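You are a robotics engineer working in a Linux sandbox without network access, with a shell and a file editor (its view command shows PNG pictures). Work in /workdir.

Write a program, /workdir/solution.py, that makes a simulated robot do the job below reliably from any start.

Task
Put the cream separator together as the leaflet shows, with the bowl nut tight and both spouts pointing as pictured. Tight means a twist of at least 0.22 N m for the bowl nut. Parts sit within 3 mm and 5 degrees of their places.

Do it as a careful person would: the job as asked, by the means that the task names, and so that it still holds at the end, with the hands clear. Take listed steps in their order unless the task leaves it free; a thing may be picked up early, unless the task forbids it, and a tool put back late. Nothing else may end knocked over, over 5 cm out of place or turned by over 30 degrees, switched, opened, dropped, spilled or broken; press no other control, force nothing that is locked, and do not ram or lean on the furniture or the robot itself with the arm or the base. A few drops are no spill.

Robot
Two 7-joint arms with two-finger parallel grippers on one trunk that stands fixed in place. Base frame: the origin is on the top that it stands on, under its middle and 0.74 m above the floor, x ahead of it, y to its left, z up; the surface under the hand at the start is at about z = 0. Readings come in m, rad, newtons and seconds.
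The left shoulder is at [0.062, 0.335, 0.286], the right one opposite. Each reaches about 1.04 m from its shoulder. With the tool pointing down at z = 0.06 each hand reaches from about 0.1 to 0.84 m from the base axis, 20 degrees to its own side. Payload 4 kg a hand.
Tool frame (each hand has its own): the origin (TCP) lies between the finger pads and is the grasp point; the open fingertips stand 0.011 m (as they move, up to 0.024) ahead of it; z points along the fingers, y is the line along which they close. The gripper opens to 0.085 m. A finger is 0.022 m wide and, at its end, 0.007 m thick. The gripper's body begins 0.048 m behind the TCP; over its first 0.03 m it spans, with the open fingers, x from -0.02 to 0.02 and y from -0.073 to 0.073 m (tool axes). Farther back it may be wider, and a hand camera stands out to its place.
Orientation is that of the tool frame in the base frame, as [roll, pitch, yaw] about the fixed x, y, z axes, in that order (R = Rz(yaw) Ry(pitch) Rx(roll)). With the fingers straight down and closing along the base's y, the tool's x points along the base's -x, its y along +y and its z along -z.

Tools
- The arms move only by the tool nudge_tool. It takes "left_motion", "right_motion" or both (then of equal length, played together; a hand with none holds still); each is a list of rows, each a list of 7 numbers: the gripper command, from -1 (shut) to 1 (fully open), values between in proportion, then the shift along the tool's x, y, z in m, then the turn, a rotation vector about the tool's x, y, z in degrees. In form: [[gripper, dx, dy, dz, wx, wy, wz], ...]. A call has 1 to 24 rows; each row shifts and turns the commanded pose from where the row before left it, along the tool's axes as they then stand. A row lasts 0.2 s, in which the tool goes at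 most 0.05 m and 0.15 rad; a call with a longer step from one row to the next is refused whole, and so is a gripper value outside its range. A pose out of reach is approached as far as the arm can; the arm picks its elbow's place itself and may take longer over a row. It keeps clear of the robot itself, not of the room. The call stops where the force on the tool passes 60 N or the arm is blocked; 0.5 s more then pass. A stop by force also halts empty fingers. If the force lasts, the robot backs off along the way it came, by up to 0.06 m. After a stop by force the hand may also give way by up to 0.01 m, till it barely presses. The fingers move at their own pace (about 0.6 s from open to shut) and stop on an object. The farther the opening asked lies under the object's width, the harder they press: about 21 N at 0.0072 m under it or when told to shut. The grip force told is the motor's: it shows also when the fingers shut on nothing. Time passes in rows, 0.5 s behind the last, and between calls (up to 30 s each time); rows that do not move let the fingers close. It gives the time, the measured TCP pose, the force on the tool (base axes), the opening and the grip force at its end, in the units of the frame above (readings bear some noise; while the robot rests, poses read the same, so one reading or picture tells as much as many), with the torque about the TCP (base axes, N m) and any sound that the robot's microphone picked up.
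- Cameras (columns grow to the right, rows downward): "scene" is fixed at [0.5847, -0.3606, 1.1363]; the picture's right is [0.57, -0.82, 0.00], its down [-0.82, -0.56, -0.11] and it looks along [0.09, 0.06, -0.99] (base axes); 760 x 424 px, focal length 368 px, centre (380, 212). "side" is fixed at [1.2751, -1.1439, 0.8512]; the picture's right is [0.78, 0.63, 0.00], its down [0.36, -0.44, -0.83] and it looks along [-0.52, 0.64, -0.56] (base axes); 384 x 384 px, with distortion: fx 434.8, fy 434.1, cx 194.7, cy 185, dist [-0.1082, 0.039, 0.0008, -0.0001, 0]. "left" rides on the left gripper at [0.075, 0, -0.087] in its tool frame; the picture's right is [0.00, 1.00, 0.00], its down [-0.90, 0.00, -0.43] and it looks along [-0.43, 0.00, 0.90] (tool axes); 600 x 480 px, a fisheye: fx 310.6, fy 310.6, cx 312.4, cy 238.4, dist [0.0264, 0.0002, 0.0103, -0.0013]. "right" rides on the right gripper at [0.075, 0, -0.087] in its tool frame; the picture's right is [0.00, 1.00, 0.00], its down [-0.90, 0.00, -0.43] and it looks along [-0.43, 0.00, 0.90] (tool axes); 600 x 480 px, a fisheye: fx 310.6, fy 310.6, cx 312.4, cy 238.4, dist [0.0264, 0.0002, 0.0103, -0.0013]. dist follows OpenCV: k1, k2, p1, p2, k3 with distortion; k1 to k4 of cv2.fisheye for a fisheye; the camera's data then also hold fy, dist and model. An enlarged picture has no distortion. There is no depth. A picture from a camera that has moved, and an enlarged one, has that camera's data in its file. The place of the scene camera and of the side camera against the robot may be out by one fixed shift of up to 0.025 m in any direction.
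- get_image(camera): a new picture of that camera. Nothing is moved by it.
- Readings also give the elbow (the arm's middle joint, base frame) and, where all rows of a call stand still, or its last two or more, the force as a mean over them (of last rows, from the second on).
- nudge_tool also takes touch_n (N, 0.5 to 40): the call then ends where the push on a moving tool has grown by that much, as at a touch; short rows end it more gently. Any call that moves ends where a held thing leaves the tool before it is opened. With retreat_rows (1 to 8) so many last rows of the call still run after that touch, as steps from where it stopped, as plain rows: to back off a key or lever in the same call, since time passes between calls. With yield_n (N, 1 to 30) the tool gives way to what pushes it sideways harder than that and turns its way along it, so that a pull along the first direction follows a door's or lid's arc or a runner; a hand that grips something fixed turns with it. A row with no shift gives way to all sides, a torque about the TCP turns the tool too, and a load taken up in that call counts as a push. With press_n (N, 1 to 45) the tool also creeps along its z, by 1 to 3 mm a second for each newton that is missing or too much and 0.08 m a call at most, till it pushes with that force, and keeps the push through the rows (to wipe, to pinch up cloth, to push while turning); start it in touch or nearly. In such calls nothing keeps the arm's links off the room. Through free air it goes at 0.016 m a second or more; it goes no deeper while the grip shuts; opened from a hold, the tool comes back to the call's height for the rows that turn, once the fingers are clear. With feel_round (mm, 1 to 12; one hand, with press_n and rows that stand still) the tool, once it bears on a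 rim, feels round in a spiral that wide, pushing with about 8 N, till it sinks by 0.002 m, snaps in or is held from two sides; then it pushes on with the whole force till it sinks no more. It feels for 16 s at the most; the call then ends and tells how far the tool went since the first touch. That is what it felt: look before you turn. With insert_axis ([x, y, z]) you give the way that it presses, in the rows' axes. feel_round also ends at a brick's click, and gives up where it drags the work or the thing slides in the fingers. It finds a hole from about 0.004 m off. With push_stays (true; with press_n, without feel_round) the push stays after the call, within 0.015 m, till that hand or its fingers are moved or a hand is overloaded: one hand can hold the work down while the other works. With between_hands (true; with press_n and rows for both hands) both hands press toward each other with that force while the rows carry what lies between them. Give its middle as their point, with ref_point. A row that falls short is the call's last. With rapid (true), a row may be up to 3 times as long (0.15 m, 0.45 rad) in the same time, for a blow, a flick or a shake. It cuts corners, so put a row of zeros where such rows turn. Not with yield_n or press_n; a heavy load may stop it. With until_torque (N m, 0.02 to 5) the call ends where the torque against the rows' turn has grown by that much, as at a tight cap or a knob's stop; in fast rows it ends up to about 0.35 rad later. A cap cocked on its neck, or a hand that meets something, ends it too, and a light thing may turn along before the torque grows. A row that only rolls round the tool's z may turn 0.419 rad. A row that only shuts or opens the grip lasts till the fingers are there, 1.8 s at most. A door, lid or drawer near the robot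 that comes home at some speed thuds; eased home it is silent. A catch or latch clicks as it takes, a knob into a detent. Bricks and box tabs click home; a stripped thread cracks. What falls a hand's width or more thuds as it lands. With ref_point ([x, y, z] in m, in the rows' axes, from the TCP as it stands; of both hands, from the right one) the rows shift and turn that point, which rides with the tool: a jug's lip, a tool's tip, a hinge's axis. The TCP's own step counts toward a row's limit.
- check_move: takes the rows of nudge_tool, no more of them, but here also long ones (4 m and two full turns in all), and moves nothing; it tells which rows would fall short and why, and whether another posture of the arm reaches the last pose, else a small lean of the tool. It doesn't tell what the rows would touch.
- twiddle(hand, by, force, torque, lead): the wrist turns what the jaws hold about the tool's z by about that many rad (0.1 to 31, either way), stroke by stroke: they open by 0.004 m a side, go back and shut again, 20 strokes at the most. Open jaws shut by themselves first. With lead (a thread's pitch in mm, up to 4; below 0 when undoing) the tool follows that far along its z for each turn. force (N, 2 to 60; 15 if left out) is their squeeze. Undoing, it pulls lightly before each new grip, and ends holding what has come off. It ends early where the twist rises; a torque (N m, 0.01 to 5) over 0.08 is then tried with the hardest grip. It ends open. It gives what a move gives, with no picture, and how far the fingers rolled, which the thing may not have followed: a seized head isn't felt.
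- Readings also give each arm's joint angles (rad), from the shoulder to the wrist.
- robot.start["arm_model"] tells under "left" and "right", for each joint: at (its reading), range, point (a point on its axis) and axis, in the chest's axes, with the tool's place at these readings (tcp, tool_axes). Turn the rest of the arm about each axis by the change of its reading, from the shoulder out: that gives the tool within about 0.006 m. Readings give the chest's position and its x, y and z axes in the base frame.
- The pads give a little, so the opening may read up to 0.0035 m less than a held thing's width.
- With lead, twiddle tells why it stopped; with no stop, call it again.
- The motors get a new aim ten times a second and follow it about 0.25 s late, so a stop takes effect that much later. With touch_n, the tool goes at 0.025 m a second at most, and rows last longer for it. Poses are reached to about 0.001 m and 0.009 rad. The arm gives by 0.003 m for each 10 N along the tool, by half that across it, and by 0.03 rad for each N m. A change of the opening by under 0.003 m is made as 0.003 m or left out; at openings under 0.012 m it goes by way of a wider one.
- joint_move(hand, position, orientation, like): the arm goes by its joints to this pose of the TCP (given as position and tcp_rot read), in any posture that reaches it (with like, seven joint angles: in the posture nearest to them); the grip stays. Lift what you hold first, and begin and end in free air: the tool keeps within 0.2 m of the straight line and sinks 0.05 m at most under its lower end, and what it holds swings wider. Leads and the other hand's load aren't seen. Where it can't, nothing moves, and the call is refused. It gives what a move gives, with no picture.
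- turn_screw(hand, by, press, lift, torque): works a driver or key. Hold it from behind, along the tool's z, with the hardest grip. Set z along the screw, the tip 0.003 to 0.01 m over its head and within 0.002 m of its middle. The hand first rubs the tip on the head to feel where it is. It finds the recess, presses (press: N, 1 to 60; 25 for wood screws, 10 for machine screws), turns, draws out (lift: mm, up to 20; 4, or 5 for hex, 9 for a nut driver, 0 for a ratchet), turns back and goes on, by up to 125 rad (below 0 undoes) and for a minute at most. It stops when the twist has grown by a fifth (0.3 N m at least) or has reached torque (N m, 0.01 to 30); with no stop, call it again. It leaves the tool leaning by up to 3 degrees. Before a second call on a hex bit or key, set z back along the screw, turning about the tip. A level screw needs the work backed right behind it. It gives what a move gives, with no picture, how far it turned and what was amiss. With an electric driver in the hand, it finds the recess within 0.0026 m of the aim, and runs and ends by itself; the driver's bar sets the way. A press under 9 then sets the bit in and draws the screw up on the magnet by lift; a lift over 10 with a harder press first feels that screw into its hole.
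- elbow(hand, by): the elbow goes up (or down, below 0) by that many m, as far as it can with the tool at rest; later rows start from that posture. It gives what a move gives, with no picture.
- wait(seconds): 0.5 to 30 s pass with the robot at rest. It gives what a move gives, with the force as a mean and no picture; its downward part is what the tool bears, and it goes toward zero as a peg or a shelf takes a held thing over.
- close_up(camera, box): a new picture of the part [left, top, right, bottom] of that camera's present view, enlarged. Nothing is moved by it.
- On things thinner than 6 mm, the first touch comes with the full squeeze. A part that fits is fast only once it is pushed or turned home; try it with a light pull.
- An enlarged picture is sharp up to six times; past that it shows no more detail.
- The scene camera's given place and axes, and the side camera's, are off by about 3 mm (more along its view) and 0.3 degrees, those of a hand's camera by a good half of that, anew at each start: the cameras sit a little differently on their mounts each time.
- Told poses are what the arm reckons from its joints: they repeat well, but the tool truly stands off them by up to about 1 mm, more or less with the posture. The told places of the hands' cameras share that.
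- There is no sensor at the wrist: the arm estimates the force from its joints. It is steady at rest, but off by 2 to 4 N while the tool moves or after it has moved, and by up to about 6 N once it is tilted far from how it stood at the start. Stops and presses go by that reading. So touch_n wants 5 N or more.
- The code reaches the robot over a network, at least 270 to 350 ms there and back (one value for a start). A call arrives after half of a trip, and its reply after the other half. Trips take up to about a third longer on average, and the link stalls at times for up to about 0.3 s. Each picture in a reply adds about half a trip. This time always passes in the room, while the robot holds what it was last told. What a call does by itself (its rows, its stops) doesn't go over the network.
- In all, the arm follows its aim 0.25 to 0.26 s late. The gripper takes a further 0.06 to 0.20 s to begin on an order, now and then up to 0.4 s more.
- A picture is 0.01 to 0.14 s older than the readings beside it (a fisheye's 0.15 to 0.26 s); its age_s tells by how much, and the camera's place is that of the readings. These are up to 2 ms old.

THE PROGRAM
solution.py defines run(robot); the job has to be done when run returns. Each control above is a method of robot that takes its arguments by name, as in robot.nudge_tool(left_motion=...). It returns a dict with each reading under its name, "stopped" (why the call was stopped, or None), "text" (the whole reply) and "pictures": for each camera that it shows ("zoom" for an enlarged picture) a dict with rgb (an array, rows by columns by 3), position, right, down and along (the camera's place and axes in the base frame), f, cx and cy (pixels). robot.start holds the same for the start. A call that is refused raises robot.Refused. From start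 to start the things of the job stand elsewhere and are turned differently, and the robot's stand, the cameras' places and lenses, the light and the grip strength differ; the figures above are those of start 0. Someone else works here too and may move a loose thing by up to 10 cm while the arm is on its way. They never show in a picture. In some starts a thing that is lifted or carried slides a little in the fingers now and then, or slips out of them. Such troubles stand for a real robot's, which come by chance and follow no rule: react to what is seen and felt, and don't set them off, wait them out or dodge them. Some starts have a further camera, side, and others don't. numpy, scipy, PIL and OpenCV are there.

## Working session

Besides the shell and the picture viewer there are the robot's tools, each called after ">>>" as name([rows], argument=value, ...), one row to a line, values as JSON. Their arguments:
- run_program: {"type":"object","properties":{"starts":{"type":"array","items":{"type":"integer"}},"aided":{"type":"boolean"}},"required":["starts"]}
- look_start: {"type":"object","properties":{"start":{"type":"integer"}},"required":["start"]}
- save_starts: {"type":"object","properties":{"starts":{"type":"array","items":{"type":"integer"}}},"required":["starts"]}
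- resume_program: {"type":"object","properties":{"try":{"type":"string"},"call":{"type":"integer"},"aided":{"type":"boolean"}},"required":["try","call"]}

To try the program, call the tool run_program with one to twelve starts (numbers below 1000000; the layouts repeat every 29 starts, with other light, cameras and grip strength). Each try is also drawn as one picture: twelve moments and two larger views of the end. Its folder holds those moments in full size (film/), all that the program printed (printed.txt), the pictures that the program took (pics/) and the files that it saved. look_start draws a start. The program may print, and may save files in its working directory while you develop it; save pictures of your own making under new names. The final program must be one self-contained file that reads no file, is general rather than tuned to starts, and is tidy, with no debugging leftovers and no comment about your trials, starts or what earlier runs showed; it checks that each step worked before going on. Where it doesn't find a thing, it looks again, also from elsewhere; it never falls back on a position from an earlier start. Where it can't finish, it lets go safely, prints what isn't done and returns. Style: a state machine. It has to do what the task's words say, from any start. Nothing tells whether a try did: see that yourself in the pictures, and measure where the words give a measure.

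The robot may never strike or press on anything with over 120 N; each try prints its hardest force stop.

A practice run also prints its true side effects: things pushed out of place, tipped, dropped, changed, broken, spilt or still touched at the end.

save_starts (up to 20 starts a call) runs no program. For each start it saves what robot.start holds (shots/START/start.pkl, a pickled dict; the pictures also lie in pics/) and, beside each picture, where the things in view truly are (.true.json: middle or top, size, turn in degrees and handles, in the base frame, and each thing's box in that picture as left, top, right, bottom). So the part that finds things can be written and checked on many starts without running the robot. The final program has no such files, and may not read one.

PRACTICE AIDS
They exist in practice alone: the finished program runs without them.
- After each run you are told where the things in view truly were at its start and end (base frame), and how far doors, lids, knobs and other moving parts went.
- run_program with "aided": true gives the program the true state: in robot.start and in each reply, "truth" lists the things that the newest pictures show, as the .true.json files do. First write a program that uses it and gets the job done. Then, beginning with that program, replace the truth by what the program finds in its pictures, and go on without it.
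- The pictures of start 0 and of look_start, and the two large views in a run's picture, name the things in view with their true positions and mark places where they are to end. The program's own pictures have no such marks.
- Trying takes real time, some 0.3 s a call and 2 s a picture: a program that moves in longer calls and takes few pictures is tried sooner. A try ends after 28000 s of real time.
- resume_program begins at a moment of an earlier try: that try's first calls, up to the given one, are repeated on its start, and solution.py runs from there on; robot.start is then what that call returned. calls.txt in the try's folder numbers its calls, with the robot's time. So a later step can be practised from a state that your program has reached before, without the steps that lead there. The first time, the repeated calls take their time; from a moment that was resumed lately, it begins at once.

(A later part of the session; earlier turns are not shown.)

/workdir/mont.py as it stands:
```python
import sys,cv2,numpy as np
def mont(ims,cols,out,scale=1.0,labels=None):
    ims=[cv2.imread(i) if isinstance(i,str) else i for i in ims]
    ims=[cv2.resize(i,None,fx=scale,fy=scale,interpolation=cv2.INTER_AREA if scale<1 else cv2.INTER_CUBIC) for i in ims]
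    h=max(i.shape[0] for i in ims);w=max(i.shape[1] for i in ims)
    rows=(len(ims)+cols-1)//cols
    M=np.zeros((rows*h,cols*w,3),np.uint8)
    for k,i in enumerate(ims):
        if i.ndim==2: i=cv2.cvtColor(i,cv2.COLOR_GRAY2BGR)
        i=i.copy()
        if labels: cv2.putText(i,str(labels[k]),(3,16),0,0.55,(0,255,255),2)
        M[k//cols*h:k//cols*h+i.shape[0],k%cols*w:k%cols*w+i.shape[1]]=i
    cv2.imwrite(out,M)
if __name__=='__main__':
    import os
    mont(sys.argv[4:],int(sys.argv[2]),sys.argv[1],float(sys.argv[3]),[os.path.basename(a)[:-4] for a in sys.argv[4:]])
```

View /workdir/v/a.png

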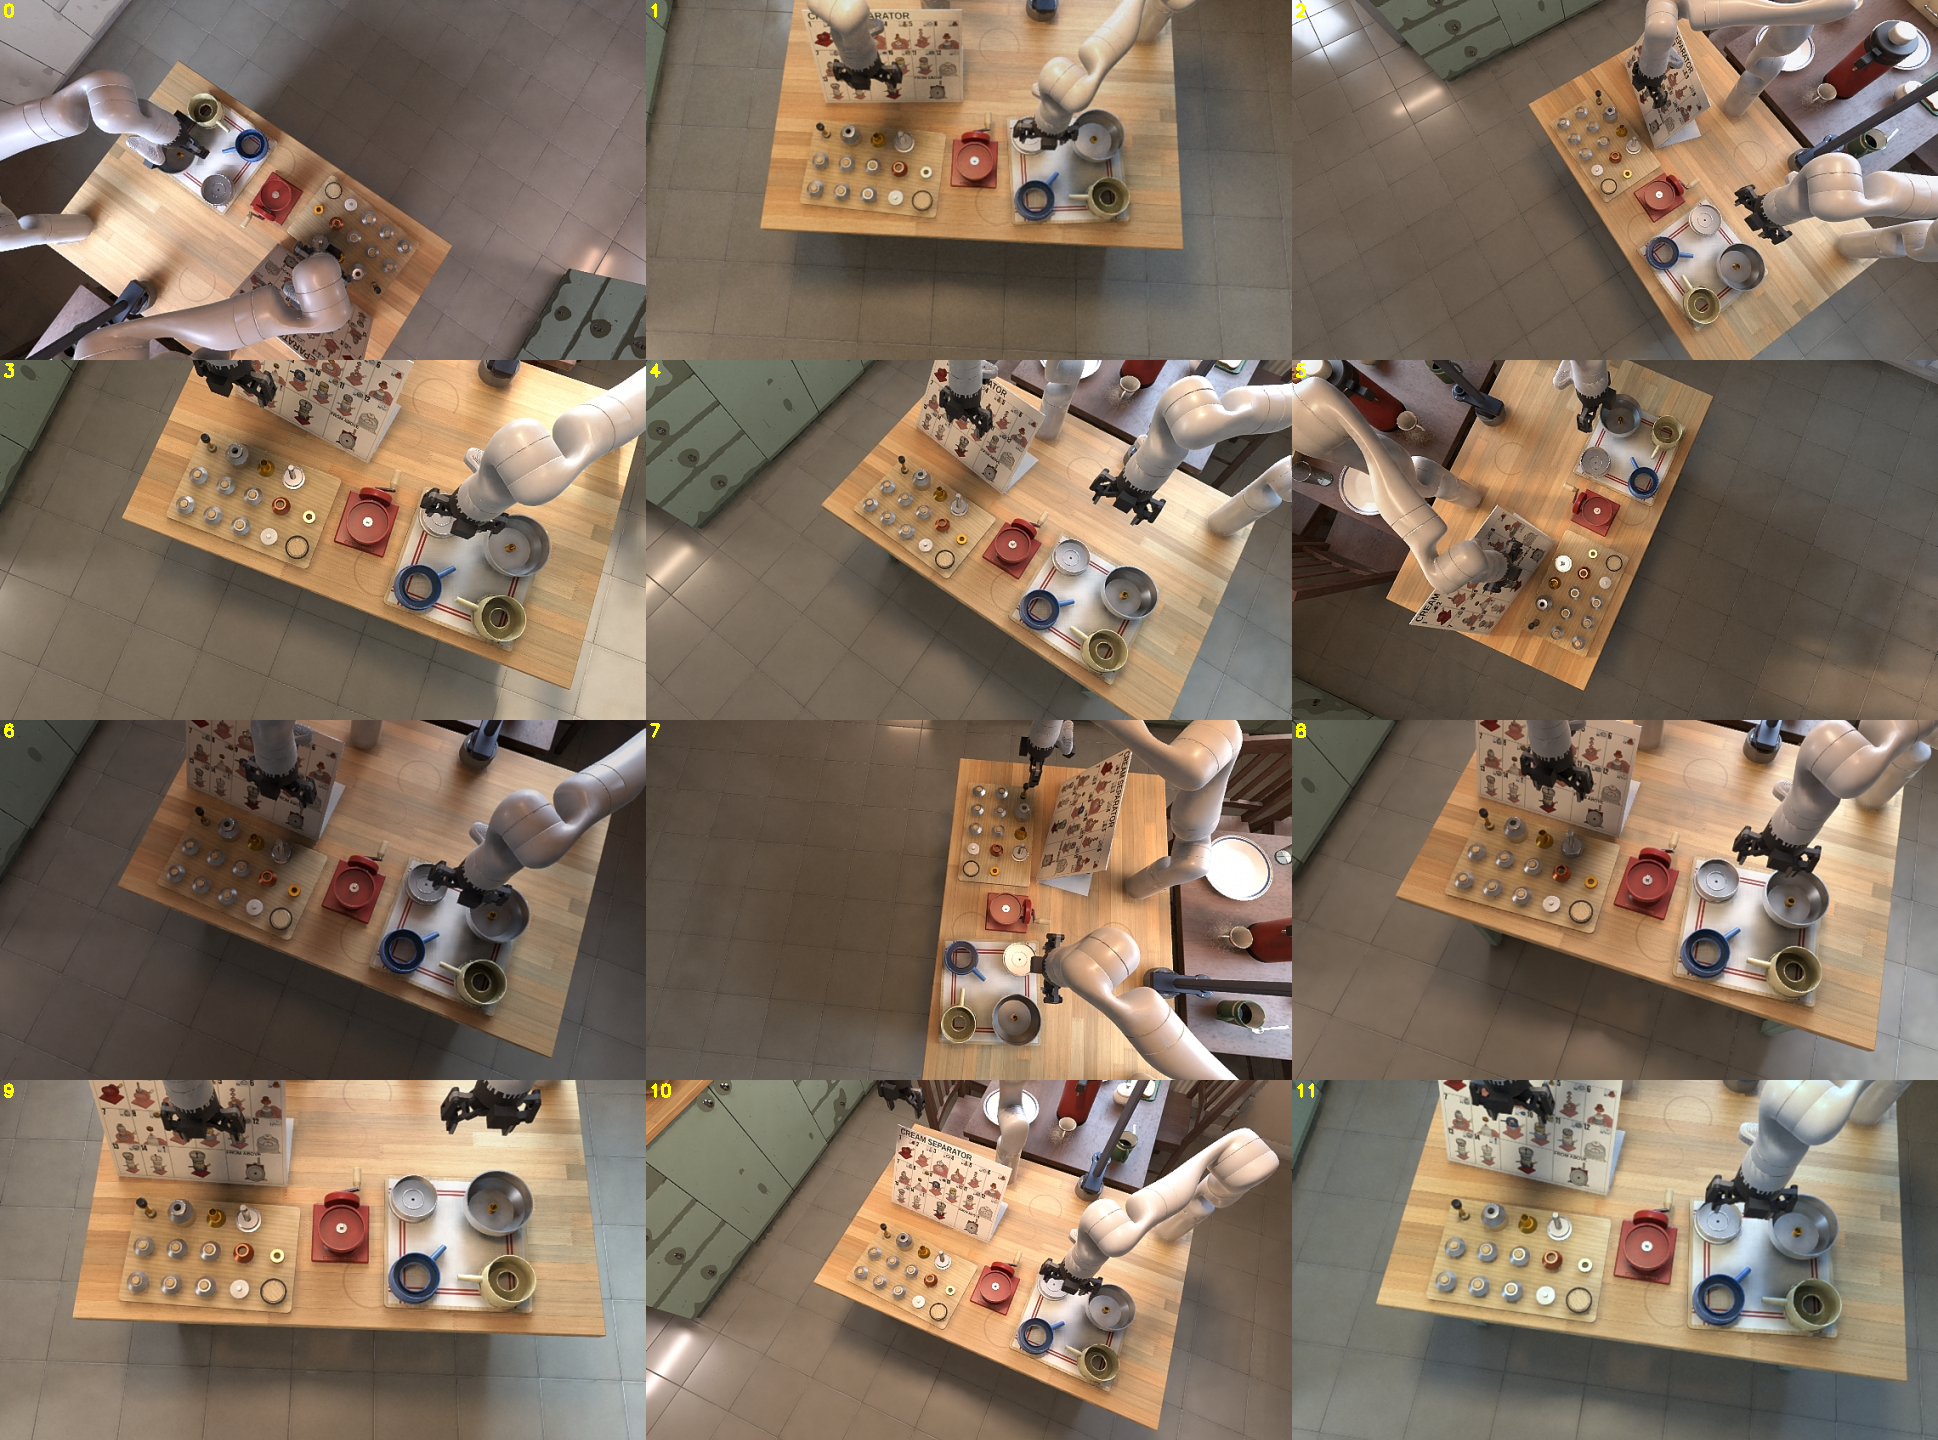

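View /workdir/v/b.png

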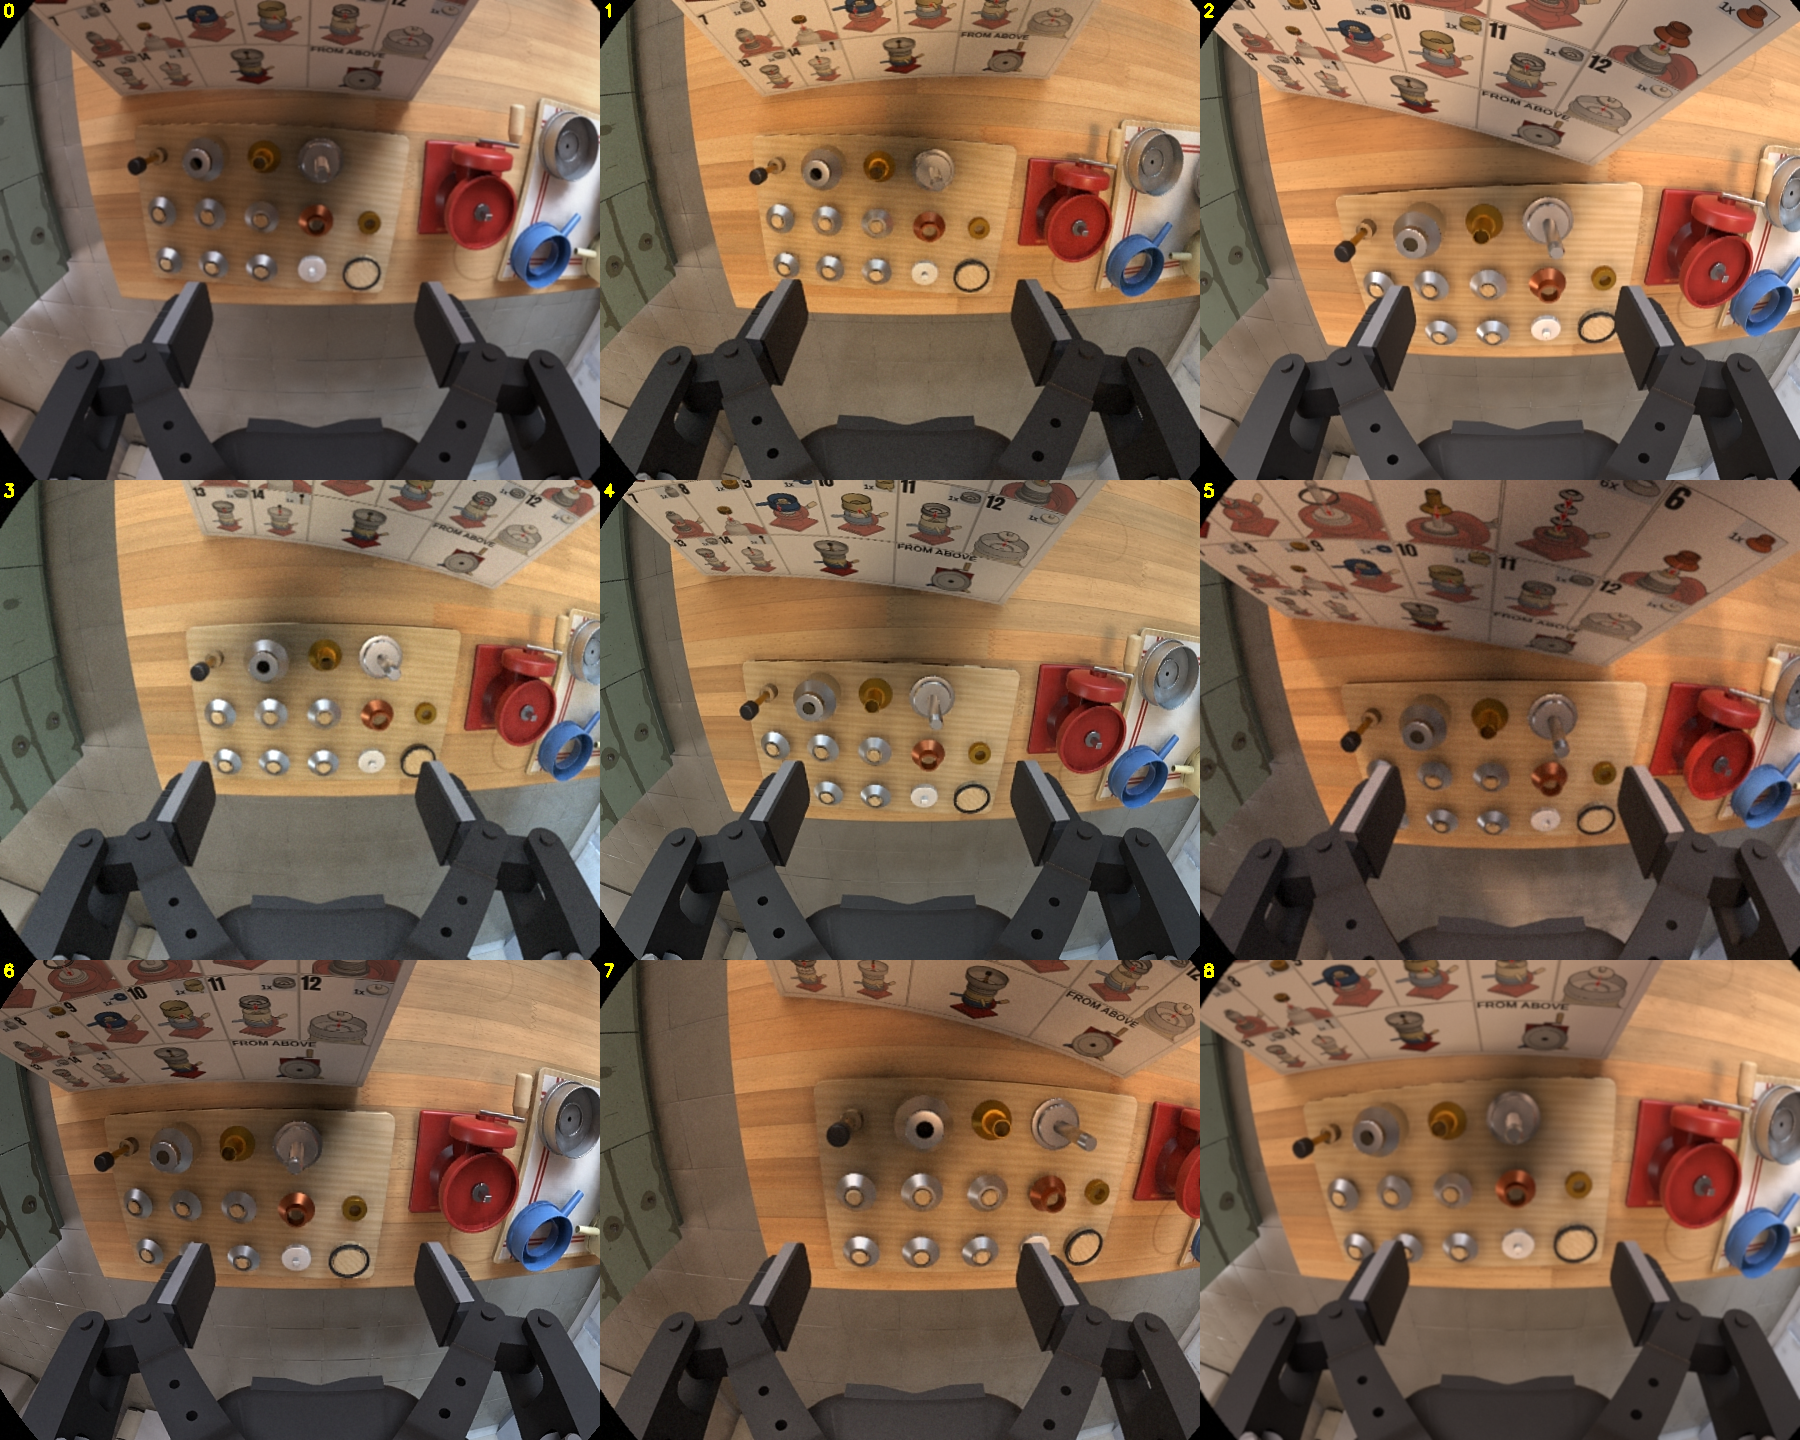

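```bash
cd /workdir; cat > lib0.py <<'E'
import numpy as np, cv2, pickle
from scipy.spatial.transform import Rotation as Rot

DOWN = np.diag([-1.0, 1.0, -1.0])
def Rz(d): return Rot.from_euler('z', d, degrees=True).as_matrix()
def Ry(d): return Rot.from_euler('y', d, degrees=True).as_matrix()
def Rx(d): return Rot.from_euler('x', d, degrees=True).as_matrix()
def gcmd(w): return float(np.clip(w / 0.085 * 2 - 1, -1, 1))

class Arm:
    def __init__(s, robot, side, rep):
        s.robot, s.side, s.g = robot, side, 1.0
        s.take(rep)
    def take(s, r):
        s.r = r
        s.p = np.array(r[s.side + '_position'], float)
        s.R = Rot.from_euler('xyz', r[s.side + '_tcp_rot']).as_matrix()
        s.f = np.array(r[s.side + '_ft_force'], float)
        s.w = r[s.side + '_width']
        return r
    def rows(s, wps, step=0.045, astep=0.14):
        p, R, out = s.p.copy(), s.R.copy(), []
        for q, Q in wps:
            q = np.array(q, float); Q = R if Q is None else Q
            rv = Rot.from_matrix(R.T @ Q).as_rotvec()
            n = max(1, int(np.ceil(np.linalg.norm(q - p) / step)), int(np.ceil(np.linalg.norm(rv) / astep)))
            d = (q - p) / n
            for i in range(n):
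                out.append([s.g, *map(float, R.T @ d), *map(float, np.degrees(rv / n))])
                R = R @ Rot.from_rotvec(rv / n).as_matrix()
            p = q
        return out
    def play(s, rows, **kw):
        for i in range(0, len(rows), 24):
            r = s.take(s.robot.nudge_tool(**{s.side + '_motion': rows[i:i + 24]}, **kw))
            if r['stopped']:
                print('STOP', r['stopped']); break
        return r
    def go(s, q, Q=None, step=0.045, **kw):
        return s.play(s.rows([(q, Q)], step), **kw)
    def grip(s, w, **kw):
        s.g = gcmd(w)
        return s.play([[s.g, 0, 0, 0, 0, 0, 0]], **kw)
def brief(r, side='right'):
    return {k.replace(side + '_', ''): v for k, v in r.items() if k.startswith(side) or k in ('time', 'stopped')}
E
cat lib0.py > solution.py; cat >> solution.py <<'E'
def run(robot):
    a = Arm(robot, 'right', robot.start)
    r = a.go([0.62, -0.45, 0.33], Rz(0) @ DOWN)
    print(r['text']); print(r.keys(), r['pictures'].keys())
    for sgn in (1, -1):
        rows = a.rows([(a.p, Rz(sgn * 90) @ DOWN), (a.p, Rz(sgn * 180) @ DOWN)], 1, 1.6)
        print(robot.check_move(right_motion=rows)['text'])
    r = a.go(a.p, Rz(-90) @ DOWN); print(r['text'])
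    r = a.go(a.p, Rz(-180) @ DOWN); print(r['text'])
    r = a.go([0.6, -0.45, 0.28], Rz(-180) @ Ry(-15) @ DOWN); print(r['text'])
    r = robot.get_image(camera='right'); print(r['text'])
    for box in ([100, 0, 500, 300], [100, 0, 300, 150], [300, 0, 500, 150], [100, 130, 300, 280], [300, 130, 500, 280]):
        r = robot.close_up(camera='right', box=box)
        print(r['text'], {k: (v if k != 'rgb' else v.shape) for k, v in r['pictures']['zoom'].items()})
E
```

```text
(no output)
```

>>> run_program(starts=[1], aided=true)

```text
start 1: the program ran to its end; ended at 12 s after 12 calls; force stops 0; side effects: none; picture: runs/003_start1/film.png
truly, at the start (base frame, m): separator stand middle [0.5, -0.19, 0.048], turned 90.0 degrees; bowl bottom middle [0.48, -0.402, 0.054], turned 86.0 degrees; bowl gasket middle [0.654, -0.335, 0.024], turned 86.0 degrees; milk distributor middle [0.475, -0.48, 0.032], turned 86.0 degrees; cone disc middle [0.555, -0.563, 0.029], turned 86.0 degrees; cone disc middle [0.55, -0.641, 0.029], turned 86.0 degrees; cone disc middle [0.56, -0.485, 0.029], turned 86.0 degrees; cone disc middle [0.635, -0.646, 0.029], turned 86.0 degrees; cone disc middle [0.64, -0.568, 0.029], turned 86.0 degrees; cone disc middle [0.645, -0.491, 0.029], turned 86.0 degrees; copper top disc middle [0.565, -0.407, 0.035], turned 86.0 degrees; bowl hood middle [0.47, -0.558, 0.039], turned 86.0 degrees; skim milk spout middle [0.619, 0.003, 0.033], turned 143.0 degrees; cream spout middle [0.623, 0.168, 0.04], turned -90.0 degrees; float chamber middle [0.443, -0.029, 0.028], turned 95.0 degrees; milk float middle [0.649, -0.413, 0.022], turned 86.0 degrees
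truly, at the end (base frame, m): separator stand middle [0.5, -0.19, 0.048], turned 90.0 degrees; bowl bottom middle [0.48, -0.402, 0.054], turned 86.0 degrees; bowl gasket middle [0.654, -0.335, 0.024], turned 86.0 degrees; milk distributor middle [0.475, -0.48, 0.032], turned 86.0 degrees; cone disc middle [0.555, -0.563, 0.029], turned 86.0 degrees; cone disc middle [0.55, -0.641, 0.029], turned 86.0 degrees; cone disc middle [0.56, -0.485, 0.029], turned 86.0 degrees; cone disc middle [0.635, -0.646, 0.029], turned 86.0 degrees; cone disc middle [0.64, -0.568, 0.029], turned 86.0 degrees; cone disc middle [0.645, -0.491, 0.029], turned 86.0 degrees; copper top disc middle [0.565, -0.407, 0.035], turned 86.0 degrees; bowl hood middle [0.47, -0.558, 0.039], turned 86.0 degrees; skim milk spout middle [0.619, 0.003, 0.033], turned 143.0 degrees; cream spout middle [0.623, 0.168, 0.04], turned -90.0 degrees; float chamber middle [0.443, -0.029, 0.028], turned 95.0 degrees; milk float middle [0.649, -0.413, 0.022], turned 86.0 degrees
858]
chest axes: [[1.0, 0.0, 0.0], [0.0, 1.0, 0.0], [0.0, 0.0, 1.0]]
time: 8.2
left_position: [0.5426, -0.0296, 0.2896]
left_tcp_rot: [3.142, 0.0, 3.14]
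left_ft_force: [0.2, -0.4, 0.2]
left_wrist_torque: [0.03, 0.04, -0.01]
left_width: 0.0851
left_grip_force: 0.0
left_joint angles: [0.546, 0.768, -0.251, 0.792, 0.173, 1.597, 2.419]
left_elbow: [0.3109, 0.1842, 0.59]
right_position: [0.617, -0.4505, 0.3278]
right_tcp_rot: [3.14, 0.005, 2.426]
right_ft_force: [1.1, -0.2, 0.0]
right_wrist_torque: [-0.12, 0.31, 0.06]
right_width: 0.0851
right_grip_force: 0.1
right_joint angles: [0.251, 1.035, 1.796, 0.902, -1.25, 2.053, -3.065]
right_elbow: [0.417, -0.252, 0.495]
right hand out of reach, approached as far as the arm can: row 1 (row 1: joint 6, 7 at its end (1 is at the shoulder); short by 0.002 m and 0.122 rad)
right joints allow a turn about the tool's z of: [0.0, -6.283]
chest position: [-0.0001, -0.0, 0.2858]
chest axes: [[1.0, 0.0, 0.0], [0.0, 1.0, 0.0], [0.0, 0.0, 1.0]]
taken
1.03 times; it has an f, cx and cy of its own {'position': array([ 0.5595, -0.4008,  0.4142]), 'right': array([0.6566, 0.7542, 0.0022]), 'down': array([ 0.6781, -0.5917,  0.4359]), 'along': array([ 0.3302, -0.2848, -0.9   ]), 'f': 318.9, 'cx': 325.4, 'cy': 445.0, 'age_s': 0.212, 'rgb': (600, 600, 3)}
1.97 times; it has an f, cx and cy of its own {'position': array([ 0.5595, -0.4008,  0.4141]), 'right': array([0.6567, 0.7542, 0.0022]), 'down': array([ 0.6782, -0.5917,  0.4359]), 'along': array([ 0.3301, -0.2848, -0.9   ]), 'f': 612.4, 'cx': 625.0, 'cy': 740.2, 'age_s': 0.211, 'rgb': (600, 600, 3)}
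2.12 times; it has an f, cx and cy of its own {'position': array([ 0.5595, -0.4008,  0.4141]), 'right': array([0.6566, 0.7542, 0.0021]), 'down': array([ 0.6782, -0.5917,  0.4358]), 'along': array([ 0.33  , -0.2848, -0.9   ]), 'f': 659.6, 'cx': 32.2, 'cy': 756.9, 'age_s': 0.229, 'rgb': (600, 600, 3)}
2.42 times; it has an f, cx and cy of its own {'position': array([ 0.5595, -0.4008,  0.4141]), 'right': array([0.6567, 0.7542, 0.0021]), 'down': array([ 0.6782, -0.5917,  0.4358]), 'along': array([ 0.33  , -0.2848, -0.9   ]), 'f': 751.9, 'cx': 630.1, 'cy': 401.2, 'age_s': 0.227, 'rgb': (600, 600, 3)}
2.56 times; it has an f, cx and cy of its own {'position': array([ 0.5595, -0.4008,  0.4141]), 'right': array([0.6567, 0.7542, 0.0021]), 'down': array([ 0.6782, -0.5917,  0.4359]), 'along': array([ 0.33  , -0.2848, -0.9   ]), 'f': 796.1, 'cx': 32.9, 'cy': 403.1, 'age_s': 0.202, 'rgb': (600, 600, 3)}
```

```bash
cd /workdir; ls -R runs/003_start1 | head -50; cat runs/003_start1/calls.txt | cut -c1-200; head -70 runs/003_start1/printed.txt
```

```text
runs/003_start1:
calls.txt
film
film.png
pics
printed.txt
solution.py

runs/003_start1/film:
00_0s.png
01_0s.png
02_6s.png
03_6s.png
04_6s.png
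05_6s.png
06_11s.png
07_11s.png
08_11s.png
09_11s.png
10_12s.png
11_12s.png

runs/003_start1/pics:
000_left.json
000_left.png
000_right.json
000_right.png
000_scene.json
000_scene.png
000_side.json
000_side.png
008_right.json
008_right.png
009_zoom.json
009_zoom.png
010_zoom.json
010_zoom.png
011_zoom.json
011_zoom.png
012_zoom.json
012_zoom.png
013_zoom.json
013_zoom.png
1 2.3 s nudge_tool
2 2.6 s check_move
3 3.0 s check_move
4 6.1 s nudge_tool
5 7.1 s nudge_tool
6 8.2 s nudge_tool
7 8.5 s get_image
8 9.1 s close_up
9 9.6 s close_up
10 10.1 s close_up
11 10.7 s close_up
12 11.2 s close_up
time: 2.3
left_position: [0.5426, -0.0296, 0.2895]
left_tcp_rot: [3.142, 0.0, 3.14]
left_ft_force: [0.3, -0.5, 0.1]
left_wrist_torque: [0.04, 0.05, 0.0]
left_width: 0.0851
left_grip_force: 0.1
left_joint angles: [0.546, 0.768, -0.251, 0.792, 0.173, 1.597, 2.419]
left_elbow: [0.3109, 0.1842, 0.59]
right_position: [0.6199, -0.4496, 0.3312]
right_tcp_rot: [3.141, -0.001, -3.14]
right_ft_force: [-1.9, -0.7, -1.0]
right_wrist_torque: [0.09, -0.31, -0.13]
right_width: 0.0851
right_grip_force: 0.1
right_joint angles: [0.141, 0.757, 0.955, 0.853, -0.606, 1.752, -2.606]
right_elbow: [0.351, -0.2971, 0.5881]
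right joints allow a turn about the tool's z of: [0.524, -6.109]
chest position: [-0.0001, -0.0, 0.2858]
chest axes: [[1.0, 0.0, 0.0], [0.0, 1.0, 0.0], [0.0, 0.0, 1.0]]
dict_keys(['stopped', 'text', 'time', 'left_position', 'left_tcp_rot', 'left_ft_force', 'left_wrist_torque', 'left_width', 'left_grip_force', 'left_joint angles', 'left_elbow', 'right_position', 'right_tcp_rot', 'right_ft_force', 'right_wrist_torque', 'right_width', 'right_grip_force', 'right_joint angles', 'right_elbow', "right joints allow a turn about the tool's z of", 'chest position', 'chest axes', 'truth', 'pictures']) dict_keys([])
every row is in reach
right hand would fall short: row 1, 2 (row 1: joint 6, 7 at its end (1 is at the shoulder); short by 0.002 m and 0.873 rad; another posture of the arm reaches the last pose)
time: 6.1
left_position: [0.5426, -0.0296, 0.2896]
left_tcp_rot: [3.142, 0.0, 3.14]
left_ft_force: [0.2, -0.6, 0.0]
left_wrist_torque: [0.06, 0.04, -0.01]
left_width: 0.0851
left_grip_force: 0.0
left_joint angles: [0.546, 0.768, -0.251, 0.792, 0.173, 1.597, 2.419]
left_elbow: [0.3109, 0.1842, 0.59]
right_position: [0.619, -0.4499, 0.3292]
right_tcp_rot: [3.138, 0.007, 2.449]
right_ft_force: [0.1, -0.8, 1.2]
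right_wrist_torque: [-0.12, 0.05, 0.02]
right_width: 0.0851
right_grip_force: 0.1
right_joint angles: [0.25, 1.023, 1.772, 0.89, -1.234, 2.042, -3.056]
right_elbow: [0.415, -0.253, 0.4992]
right hand out of reach, approached as far as the arm can: row 6 (row 6: joint 6, 7 at its end (1 is at the shoulder); short by 0.001 m and 0.087 rad)
right joints allow a turn about the tool's z of: [0.0, -6.283]
chest position: [-0.0001, -0.0, 0.2858]
chest axes: [[1.0, 0.0, 0.0], [0.0, 1.0, 0.0], [0.0, 0.0, 1.0]]
time: 7.1
left_position: [0.5426, -0.0296, 0.2895]
left_tcp_rot: [3.142, 0.0, 3.14]
left_ft_force: [0.2, -0.4, 0.2]
left_wrist_torque: [0.02, 0.05, 0.0]
left_width: 0.0851
left_grip_force: 0.0
left_joint angles: [0.546, 0.768, -0.251, 0.792, 0.173, 1.597, 2.419]
left_elbow: [0.3109, 0.1842, 0.59]
right_position: [0.6173, -0.4505, 0.3287]
right_tcp_rot: [3.138, 0.007, 2.435]
right_ft_force: [1.3, -1.1, -0.1]
right_wrist_torque: [0.07, 0.2, 0.05]
right_width: 0.0851
right_grip_force: 0.1
right_joint angles: [0.253, 1.023, 1.773, 0.899, -1.23, 2.042, -3.063]
right_elbow: [0.4141, -0.2519, 0.499]
right hand out of reach, approached as far as the arm can: row 1 (row 1: joint 6, 7 at its end (1 is at the shoulder); short by 0.001 m and 0.122 rad)
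right joints allow a turn about the tool's z of: [0.0, -6.283]
chest position: [-0.0001, -0.0, 0.2858]
chest axes: [[1.0, 0.0, 0.0], [0.0, 1.0, 0.0], [0.0, 0.0, 1.0]]
time: 8.2
left_position: [0.5426, -0.0296, 0.2896]
left_tcp_rot: [3.142, 0.0, 3.14]
left_ft_force: [0.2, -0.4, 0.2]
left_wrist_torque: [0.03, 0.04, -0.01]
```

```bash
cd /workdir; cat lib0.py > solution.py; cat >> solution.py <<'E'
def run(robot):
    a = Arm(robot, 'right', robot.start)
    r = a.go([0.56, -0.45, 0.33], Rz(0) @ DOWN)
    r = a.go(a.p, Rz(90) @ DOWN); print(r['text'])
    r = a.go(a.p, Rz(180) @ DOWN); print(r['text'])
    r = a.go([0.50, -0.47, 0.20], Rz(180) @ Ry(-35) @ DOWN); print(r['text'])
    r = robot.get_image(camera='right'); print(r['text'])
    for box in ([100, 0, 500, 300], [100, 0, 300, 150], [300, 0, 500, 150], [100, 130, 300, 280], [300, 130, 500, 280]):
        r = robot.close_up(camera='right', box=box)
        print(r['text'], {k: (v if k != 'rgb' else v.shape) for k, v in r['pictures']['zoom'].items()})
E
```

```text
(no output)
```

>>> run_program(starts=[1], aided=true)

```text
start 1: the program ran to its end; ended at 13 s after 10 calls; force stops 0; side effects: none; picture: runs/004_start1/film.png
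truly, at the start (base frame, m): separator stand middle [0.5, -0.19, 0.048], turned 90.0 degrees; bowl bottom middle [0.48, -0.402, 0.054], turned 86.0 degrees; bowl gasket middle [0.654, -0.335, 0.024], turned 86.0 degrees; milk distributor middle [0.475, -0.48, 0.032], turned 86.0 degrees; cone disc middle [0.555, -0.563, 0.029], turned 86.0 degrees; cone disc middle [0.55, -0.641, 0.029], turned 86.0 degrees; cone disc middle [0.56, -0.485, 0.029], turned 86.0 degrees; cone disc middle [0.635, -0.646, 0.029], turned 86.0 degrees; cone disc middle [0.64, -0.568, 0.029], turned 86.0 degrees; cone disc middle [0.645, -0.491, 0.029], turned 86.0 degrees; copper top disc middle [0.565, -0.407, 0.035], turned 86.0 degrees; bowl hood middle [0.47, -0.558, 0.039], turned 86.0 degrees; skim milk spout middle [0.619, 0.003, 0.033], turned 143.0 degrees; cream spout middle [0.623, 0.168, 0.04], turned -90.0 degrees; float chamber middle [0.443, -0.029, 0.028], turned 95.0 degrees; milk float middle [0.649, -0.413, 0.022], turned 86.0 degrees
truly, at the end (base frame, m): separator stand middle [0.5, -0.19, 0.048], turned 90.0 degrees; bowl bottom middle [0.48, -0.402, 0.054], turned 86.0 degrees; bowl gasket middle [0.654, -0.335, 0.024], turned 86.0 degrees; milk distributor middle [0.475, -0.48, 0.032], turned 86.0 degrees; cone disc middle [0.555, -0.563, 0.029], turned 86.0 degrees; cone disc middle [0.55, -0.641, 0.029], turned 86.0 degrees; cone disc middle [0.56, -0.485, 0.029], turned 86.0 degrees; cone disc middle [0.635, -0.646, 0.029], turned 86.0 degrees; cone disc middle [0.64, -0.568, 0.029], turned 86.0 degrees; cone disc middle [0.645, -0.491, 0.029], turned 86.0 degrees; copper top disc middle [0.565, -0.407, 0.035], turned 86.0 degrees; bowl hood middle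 [0.47, -0.558, 0.039], turned 86.0 degrees; skim milk spout middle [0.619, 0.003, 0.033], turned 143.0 degrees; cream spout middle [0.623, 0.168, 0.04], turned -90.0 degrees; float chamber middle [0.443, -0.029, 0.028], turned 95.0 degrees; milk float middle [0.649, -0.413, 0.022], turned 86.0 degrees
21, -0.3509, 0.654]
right joints allow a turn about the tool's z of: [3.84, -2.967]
chest position: [-0.0001, -0.0, 0.2858]
chest axes: [[1.0, 0.0, 0.0], [0.0, 1.0, 0.0], [0.0, 0.0, 1.0]]
time: 9.8
left_position: [0.5426, -0.0296, 0.2898]
left_tcp_rot: [3.142, 0.0, 3.14]
left_ft_force: [0.0, 0.0, 0.3]
left_wrist_torque: [-0.02, 0.0, 0.01]
left_width: 0.0851
left_grip_force: 0.0
left_joint angles: [0.546, 0.766, -0.251, 0.794, 0.173, 1.595, 2.419]
left_elbow: [0.3109, 0.1842, 0.59]
right_position: [0.4998, -0.4694, 0.2002]
right_tcp_rot: [-3.133, 0.611, 0.005]
right_ft_force: [1.2, -1.6, -0.9]
right_wrist_torque: [0.24, 0.34, -0.08]
right_width: 0.0851
right_grip_force: 0.1
right_joint angles: [-0.106, 0.916, 0.297, 0.96, -0.037, 1.871, 0.363]
right_elbow: [0.392, -0.371, 0.541]
right joints allow a turn about the tool's z of: [3.84, -3.142]
chest position: [-0.0001, -0.0, 0.2858]
chest axes: [[1.0, 0.0, 0.0], [0.0, 1.0, 0.0], [0.0, 0.0, 1.0]]
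taken
1.03 times; it has an f, cx and cy of its own {'position': array([ 0.6112, -0.4685,  0.2277]), 'right': array([ 3.0e-04, -1.0e+00, -5.8e-03]), 'down': array([-0.4931, -0.0052,  0.87  ]), 'along': array([-0.87  ,  0.0027, -0.4931]), 'f': 318.9, 'cx': 325.4, 'cy': 445.0, 'age_s': 0.233, 'rgb': (600, 600, 3)}
1.97 times; it has an f, cx and cy of its own {'position': array([ 0.6112, -0.4685,  0.2278]), 'right': array([ 3.0e-04, -1.0e+00, -5.8e-03]), 'down': array([-0.4934, -0.0052,  0.8698]), 'along': array([-0.8698,  0.0026, -0.4934]), 'f': 612.4, 'cx': 625.0, 'cy': 740.2, 'age_s': 0.222, 'rgb': (600, 600, 3)}
2.12 times; it has an f, cx and cy of its own {'position': array([ 0.6112, -0.4685,  0.2278]), 'right': array([ 3.0e-04, -1.0e+00, -5.8e-03]), 'down': array([-0.4933, -0.0052,  0.8699]), 'along': array([-0.8699,  0.0026, -0.4933]), 'f': 659.6, 'cx': 32.2, 'cy': 756.9, 'age_s': 0.21, 'rgb': (600, 600, 3)}
2.42 times; it has an f, cx and cy of its own {'position': array([ 0.6112, -0.4685,  0.2277]), 'right': array([ 2.0e-04, -1.0e+00, -5.8e-03]), 'down': array([-0.4932, -0.0052,  0.8699]), 'along': array([-0.8699,  0.0027, -0.4932]), 'f': 751.9, 'cx': 630.1, 'cy': 401.2, 'age_s': 0.215, 'rgb': (600, 600, 3)}
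2.56 times; it has an f, cx and cy of its own {'position': array([ 0.6112, -0.4685,  0.2277]), 'right': array([ 2.0e-04, -1.0e+00, -5.8e-03]), 'down': array([-0.4932, -0.0052,  0.8699]), 'along': array([-0.8699,  0.0027, -0.4932]), 'f': 796.1, 'cx': 32.9, 'cy': 403.1, 'age_s': 0.226, 'rgb': (600, 600, 3)}
```

```bash
cd /workdir; ls runs/004_start1/pics; python3 mont.py v/a.png 3 1 runs/004_start1/pics/00[5-9]*.png runs/004_start1/pics/01*.png
```

```text
000_left.json
000_left.png
000_right.json
000_right.png
000_scene.json
000_scene.png
000_side.json
000_side.png
006_right.json
006_right.png
007_zoom.json
007_zoom.png
008_zoom.json
008_zoom.png
009_zoom.json
009_zoom.png
010_zoom.json
010_zoom.png
011_zoom.json
011_zoom.png
```

View /workdir/v/a.png

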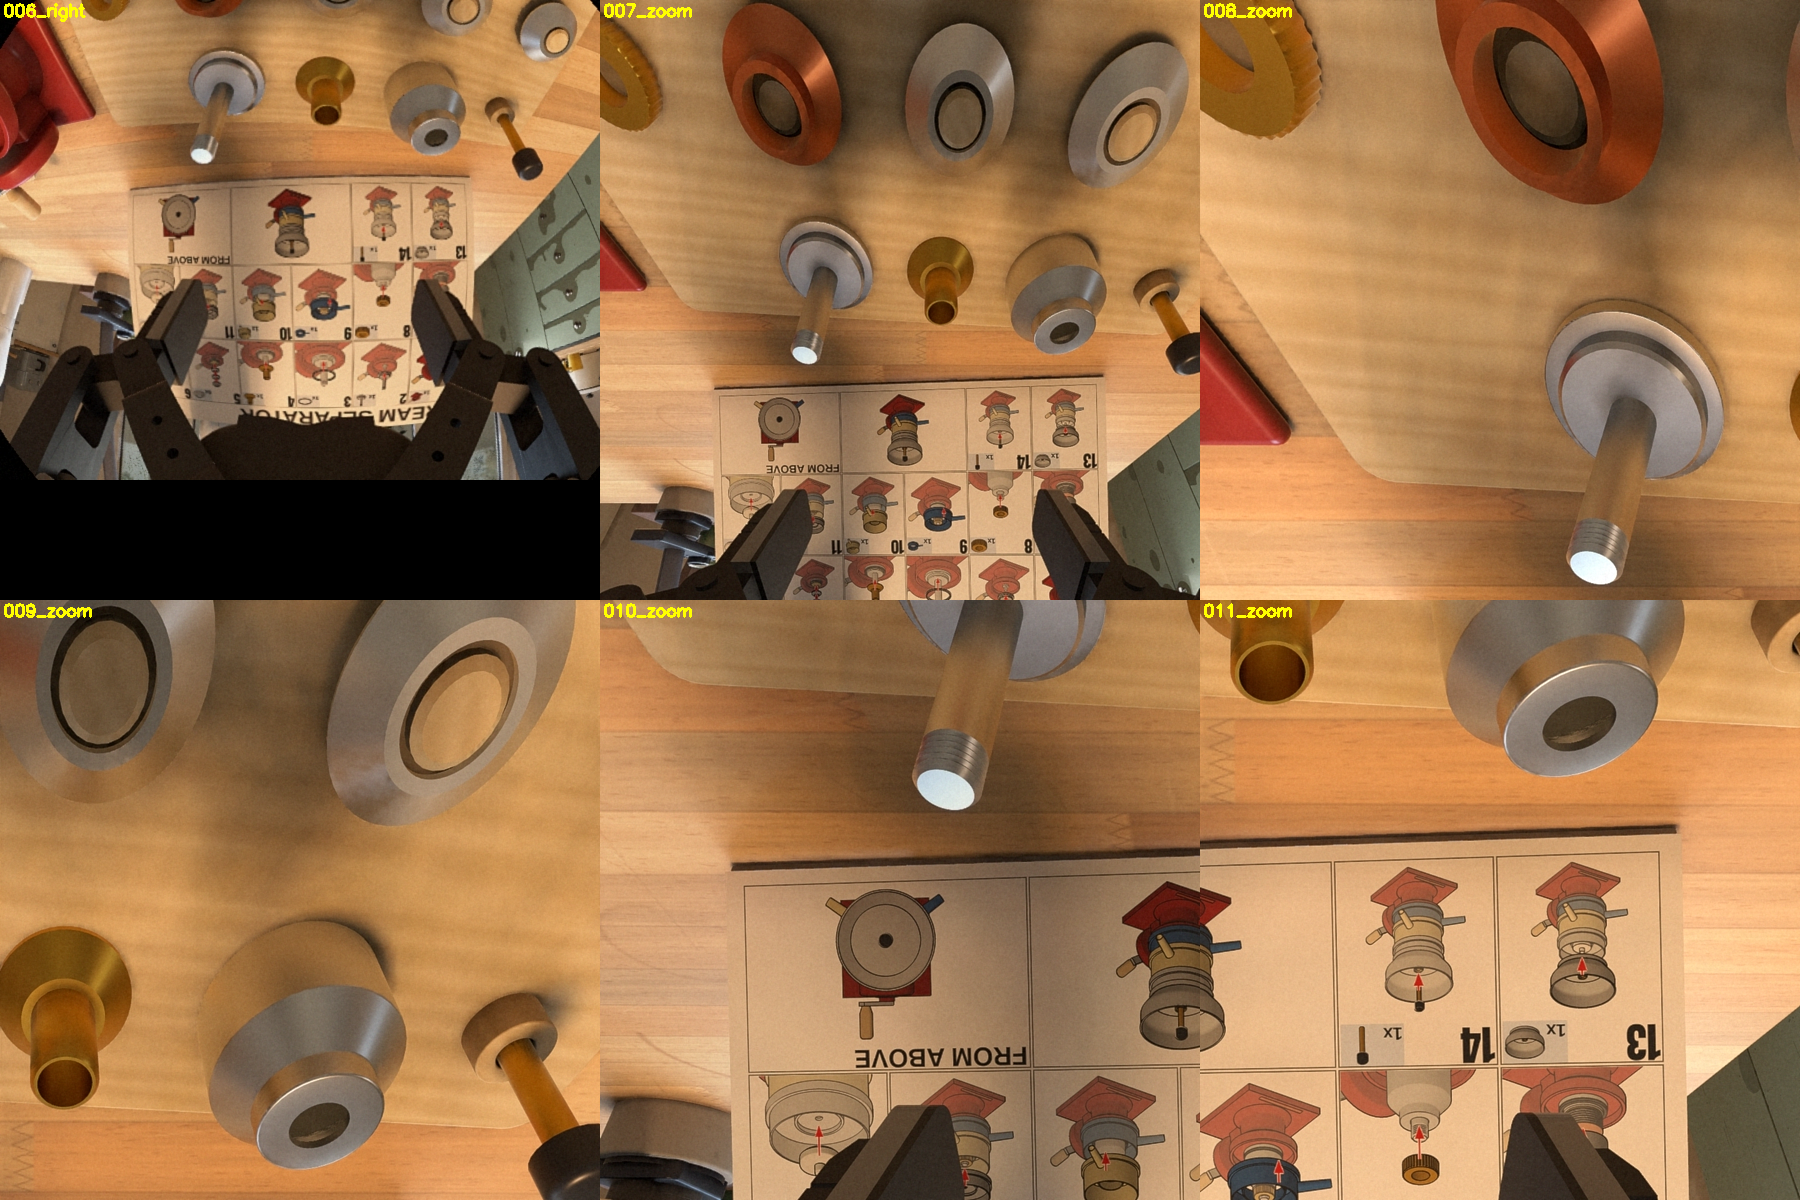

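```bash
cd /workdir; cat >> lib0.py <<'E'

def project(pic, P):
    d = np.atleast_2d(np.asarray(P, float)) - pic['position']
    x, y, z = d @ pic['right'], d @ pic['down'], d @ pic['along']
    if pic.get('model') == 'fisheye':
        r = np.hypot(x, y) + 1e-12; t = np.arctan2(r, z); k = pic['dist']
        td = t * (1 + k[0] * t**2 + k[1] * t**4 + k[2] * t**6 + k[3] * t**8)
        u, v = x / r * td, y / r * td
    else:
        u, v = x / z, y / z
        if pic.get('model') == 'radial':
            k = pic['dist']; r2 = u * u + v * v; m = 1 + k[0] * r2 + k[1] * r2**2 + k[4] * r2**3
            u, v = u * m + 2 * k[2] * u * v + k[3] * (r2 + 2 * u * u), v * m + k[2] * (r2 + 2 * v * v) + 2 * k[3] * u * v
    return np.stack([pic['cx'] + pic['f'] * u, pic['cy'] + pic.get('fy', pic['f']) * v], -1)

def handcam(a):
    s = a.robot.start['pictures'].get(a.side) if 'pictures' in a.robot.start else None
    c = dict(f=310.6, cx=312.4, cy=238.4, dist=[0.0264, 0.0002, 0.0103, -0.0013], model='fisheye')
    if s: c = {k: s[k] for k in ('f', 'cx', 'cy', 'dist', 'model', 'fy')}
    c.update(position=a.p + a.R @ [0.075, 0, -0.087], right=a.R @ [0, 1, 0], down=a.R @ [-0.902, 0, -0.431], along=a.R @ [-0.431, 0, 0.902])
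    return c
def zoom(a, P, rad):
    c = handcam(a)
    pts = np.array(P) + rad * np.array([[1, 0, 0], [-1, 0, 0], [0, 1, 0], [0, -1, 0], [0, 0, 1], [0, 0, -1]])
    uv = project(c, pts); lo, hi = uv.min(0), uv.max(0)
    box = [int(max(0, lo[0])), int(max(0, lo[1])), int(min(600, hi[0])), int(min(480, hi[1]))]
    r = a.robot.close_up(camera=a.side, box=box)
    return r
def campose(target, dist, yaw, elev):
    """tool pose such that the camera looks at target from dist; yaw: heading of view; elev: degrees below horizontal"""
    R = Rz(yaw) @ Ry(-(64.5 - elev)) @ DOWN
    along = R @ [-0.431, 0, 0.902]
    return np.array(target) - along * dist - R @ [0.075, 0, -0.087], R
E
cat lib0.py > solution.py; cat >> solution.py <<'E'
def run(robot):
    a = Arm(robot, 'right', robot.start)
    r = a.go([0.56, -0.45, 0.33], Rz(0) @ DOWN)
    r = a.go(a.p, Rz(90) @ DOWN)
    r = a.go(a.p, Rz(180) @ DOWN)
    r = a.go([0.55, -0.47, 0.33], Rz(180) @ Ry(-45) @ DOWN); print(r['text'])
    r = robot.get_image(camera='right')
    for y in (130, 190, 250):
      for x in (170, 265, 360):
        r = robot.close_up(camera='right', box=[x, y, x + 100, y + 70])
E
```

```text
(no output)
```

>>> run_program(starts=[1])

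```text
start 1: the program ran to its end; ended at 16 s after 14 calls; force stops 0; side effects: none; picture: runs/005_start1/film.png
truly, at the start (base frame, m): separator stand middle [0.5, -0.19, 0.048], turned 90.0 degrees; bowl bottom middle [0.48, -0.402, 0.054], turned 86.0 degrees; bowl gasket middle [0.654, -0.335, 0.024], turned 86.0 degrees; milk distributor middle [0.475, -0.48, 0.032], turned 86.0 degrees; cone disc middle [0.555, -0.563, 0.029], turned 86.0 degrees; cone disc middle [0.55, -0.641, 0.029], turned 86.0 degrees; cone disc middle [0.56, -0.485, 0.029], turned 86.0 degrees; cone disc middle [0.635, -0.646, 0.029], turned 86.0 degrees; cone disc middle [0.64, -0.568, 0.029], turned 86.0 degrees; cone disc middle [0.645, -0.491, 0.029], turned 86.0 degrees; copper top disc middle [0.565, -0.407, 0.035], turned 86.0 degrees; bowl hood middle [0.47, -0.558, 0.039], turned 86.0 degrees; skim milk spout middle [0.619, 0.003, 0.033], turned 143.0 degrees; cream spout middle [0.623, 0.168, 0.04], turned -90.0 degrees; float chamber middle [0.443, -0.029, 0.028], turned 95.0 degrees; milk float middle [0.649, -0.413, 0.022], turned 86.0 degrees
truly, at the end (base frame, m): separator stand middle [0.5, -0.19, 0.048], turned 90.0 degrees; bowl bottom middle [0.48, -0.402, 0.054], turned 86.0 degrees; bowl gasket middle [0.654, -0.335, 0.024], turned 86.0 degrees; milk distributor middle [0.475, -0.48, 0.032], turned 86.0 degrees; cone disc middle [0.555, -0.563, 0.029], turned 86.0 degrees; cone disc middle [0.55, -0.641, 0.029], turned 86.0 degrees; cone disc middle [0.56, -0.485, 0.029], turned 86.0 degrees; cone disc middle [0.635, -0.646, 0.029], turned 86.0 degrees; cone disc middle [0.64, -0.568, 0.029], turned 86.0 degrees; cone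 disc middle [0.645, -0.491, 0.029], turned 86.0 degrees; copper top disc middle [0.565, -0.407, 0.035], turned 86.0 degrees; bowl hood middle [0.47, -0.558, 0.039], turned 86.0 degrees; skim milk spout middle [0.619, 0.003, 0.033], turned 143.0 degrees; cream spout middle [0.623, 0.168, 0.04], turned -90.0 degrees; float chamber middle [0.443, -0.029, 0.028], turned 95.0 degrees; milk float middle [0.649, -0.413, 0.022], turned 86.0 degrees
time: 11.1
left_position: [0.5426, -0.0297, 0.2896]
left_tcp_rot: [3.142, 0.0, 3.14]
left_ft_force: [0.1, 0.0, 0.4]
left_wrist_torque: [0.0, 0.02, 0.0]
left_width: 0.0851
left_grip_force: 0.0
left_joint angles: [0.546, 0.768, -0.251, 0.792, 0.173, 1.597, 2.419]
left_elbow: [0.3109, 0.1842, 0.59]
right_position: [0.5545, -0.4589, 0.3298]
right_tcp_rot: [3.138, 0.354, 0.0]
right_ft_force: [-0.1, -1.6, 0.6]
right_wrist_torque: [0.12, 0.01, -0.08]
right_width: 0.0851
right_grip_force: 0.0
right_joint angles: [-0.145, 0.805, 0.22, 0.635, -0.049, 2.051, 0.311]
right_elbow: [0.3599, -0.379, 0.5769]
right hand out of reach, approached as far as the arm can: row 4 (row 4: joint 6 at its end (1 is at the shoulder); short by 0.003 m and 0.14 rad)
right joints allow a turn about the tool's z of: [3.491, -2.793]
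chest position: [-0.0001, -0.0, 0.2858]
chest axes: [[1.0, 0.0, 0.0], [0.0, 1.0, 0.0], [0.0, 0.0, 1.0]]
```

```bash
cd /workdir; cat lib0.py > solution.py; cat >> solution.py <<'E'
def run(robot):
    a = Arm(robot, 'right', robot.start)
    r = a.go([0.50, -0.45, 0.33], Rz(0) @ DOWN)
    r = a.go([0.42, -0.47, 0.33], Ry(30) @ DOWN); print(r['text'])
    r = a.go([0.50, -0.47, 0.27], Ry(30) @ DOWN); print(r['text'])
    r = robot.get_image(camera='right')
    r = a.go([0.55, -0.47, 0.33], DOWN)
    r = a.go([0.55, -0.25, 0.36], DOWN)
    r = robot.get_image(camera='scene')
    for y in (10, 45, 75):
      for x in (170, 235, 300):
        r = robot.close_up(camera='scene', box=[x, y, x + 80, y + 55])
E
```

```text
(no output)
```

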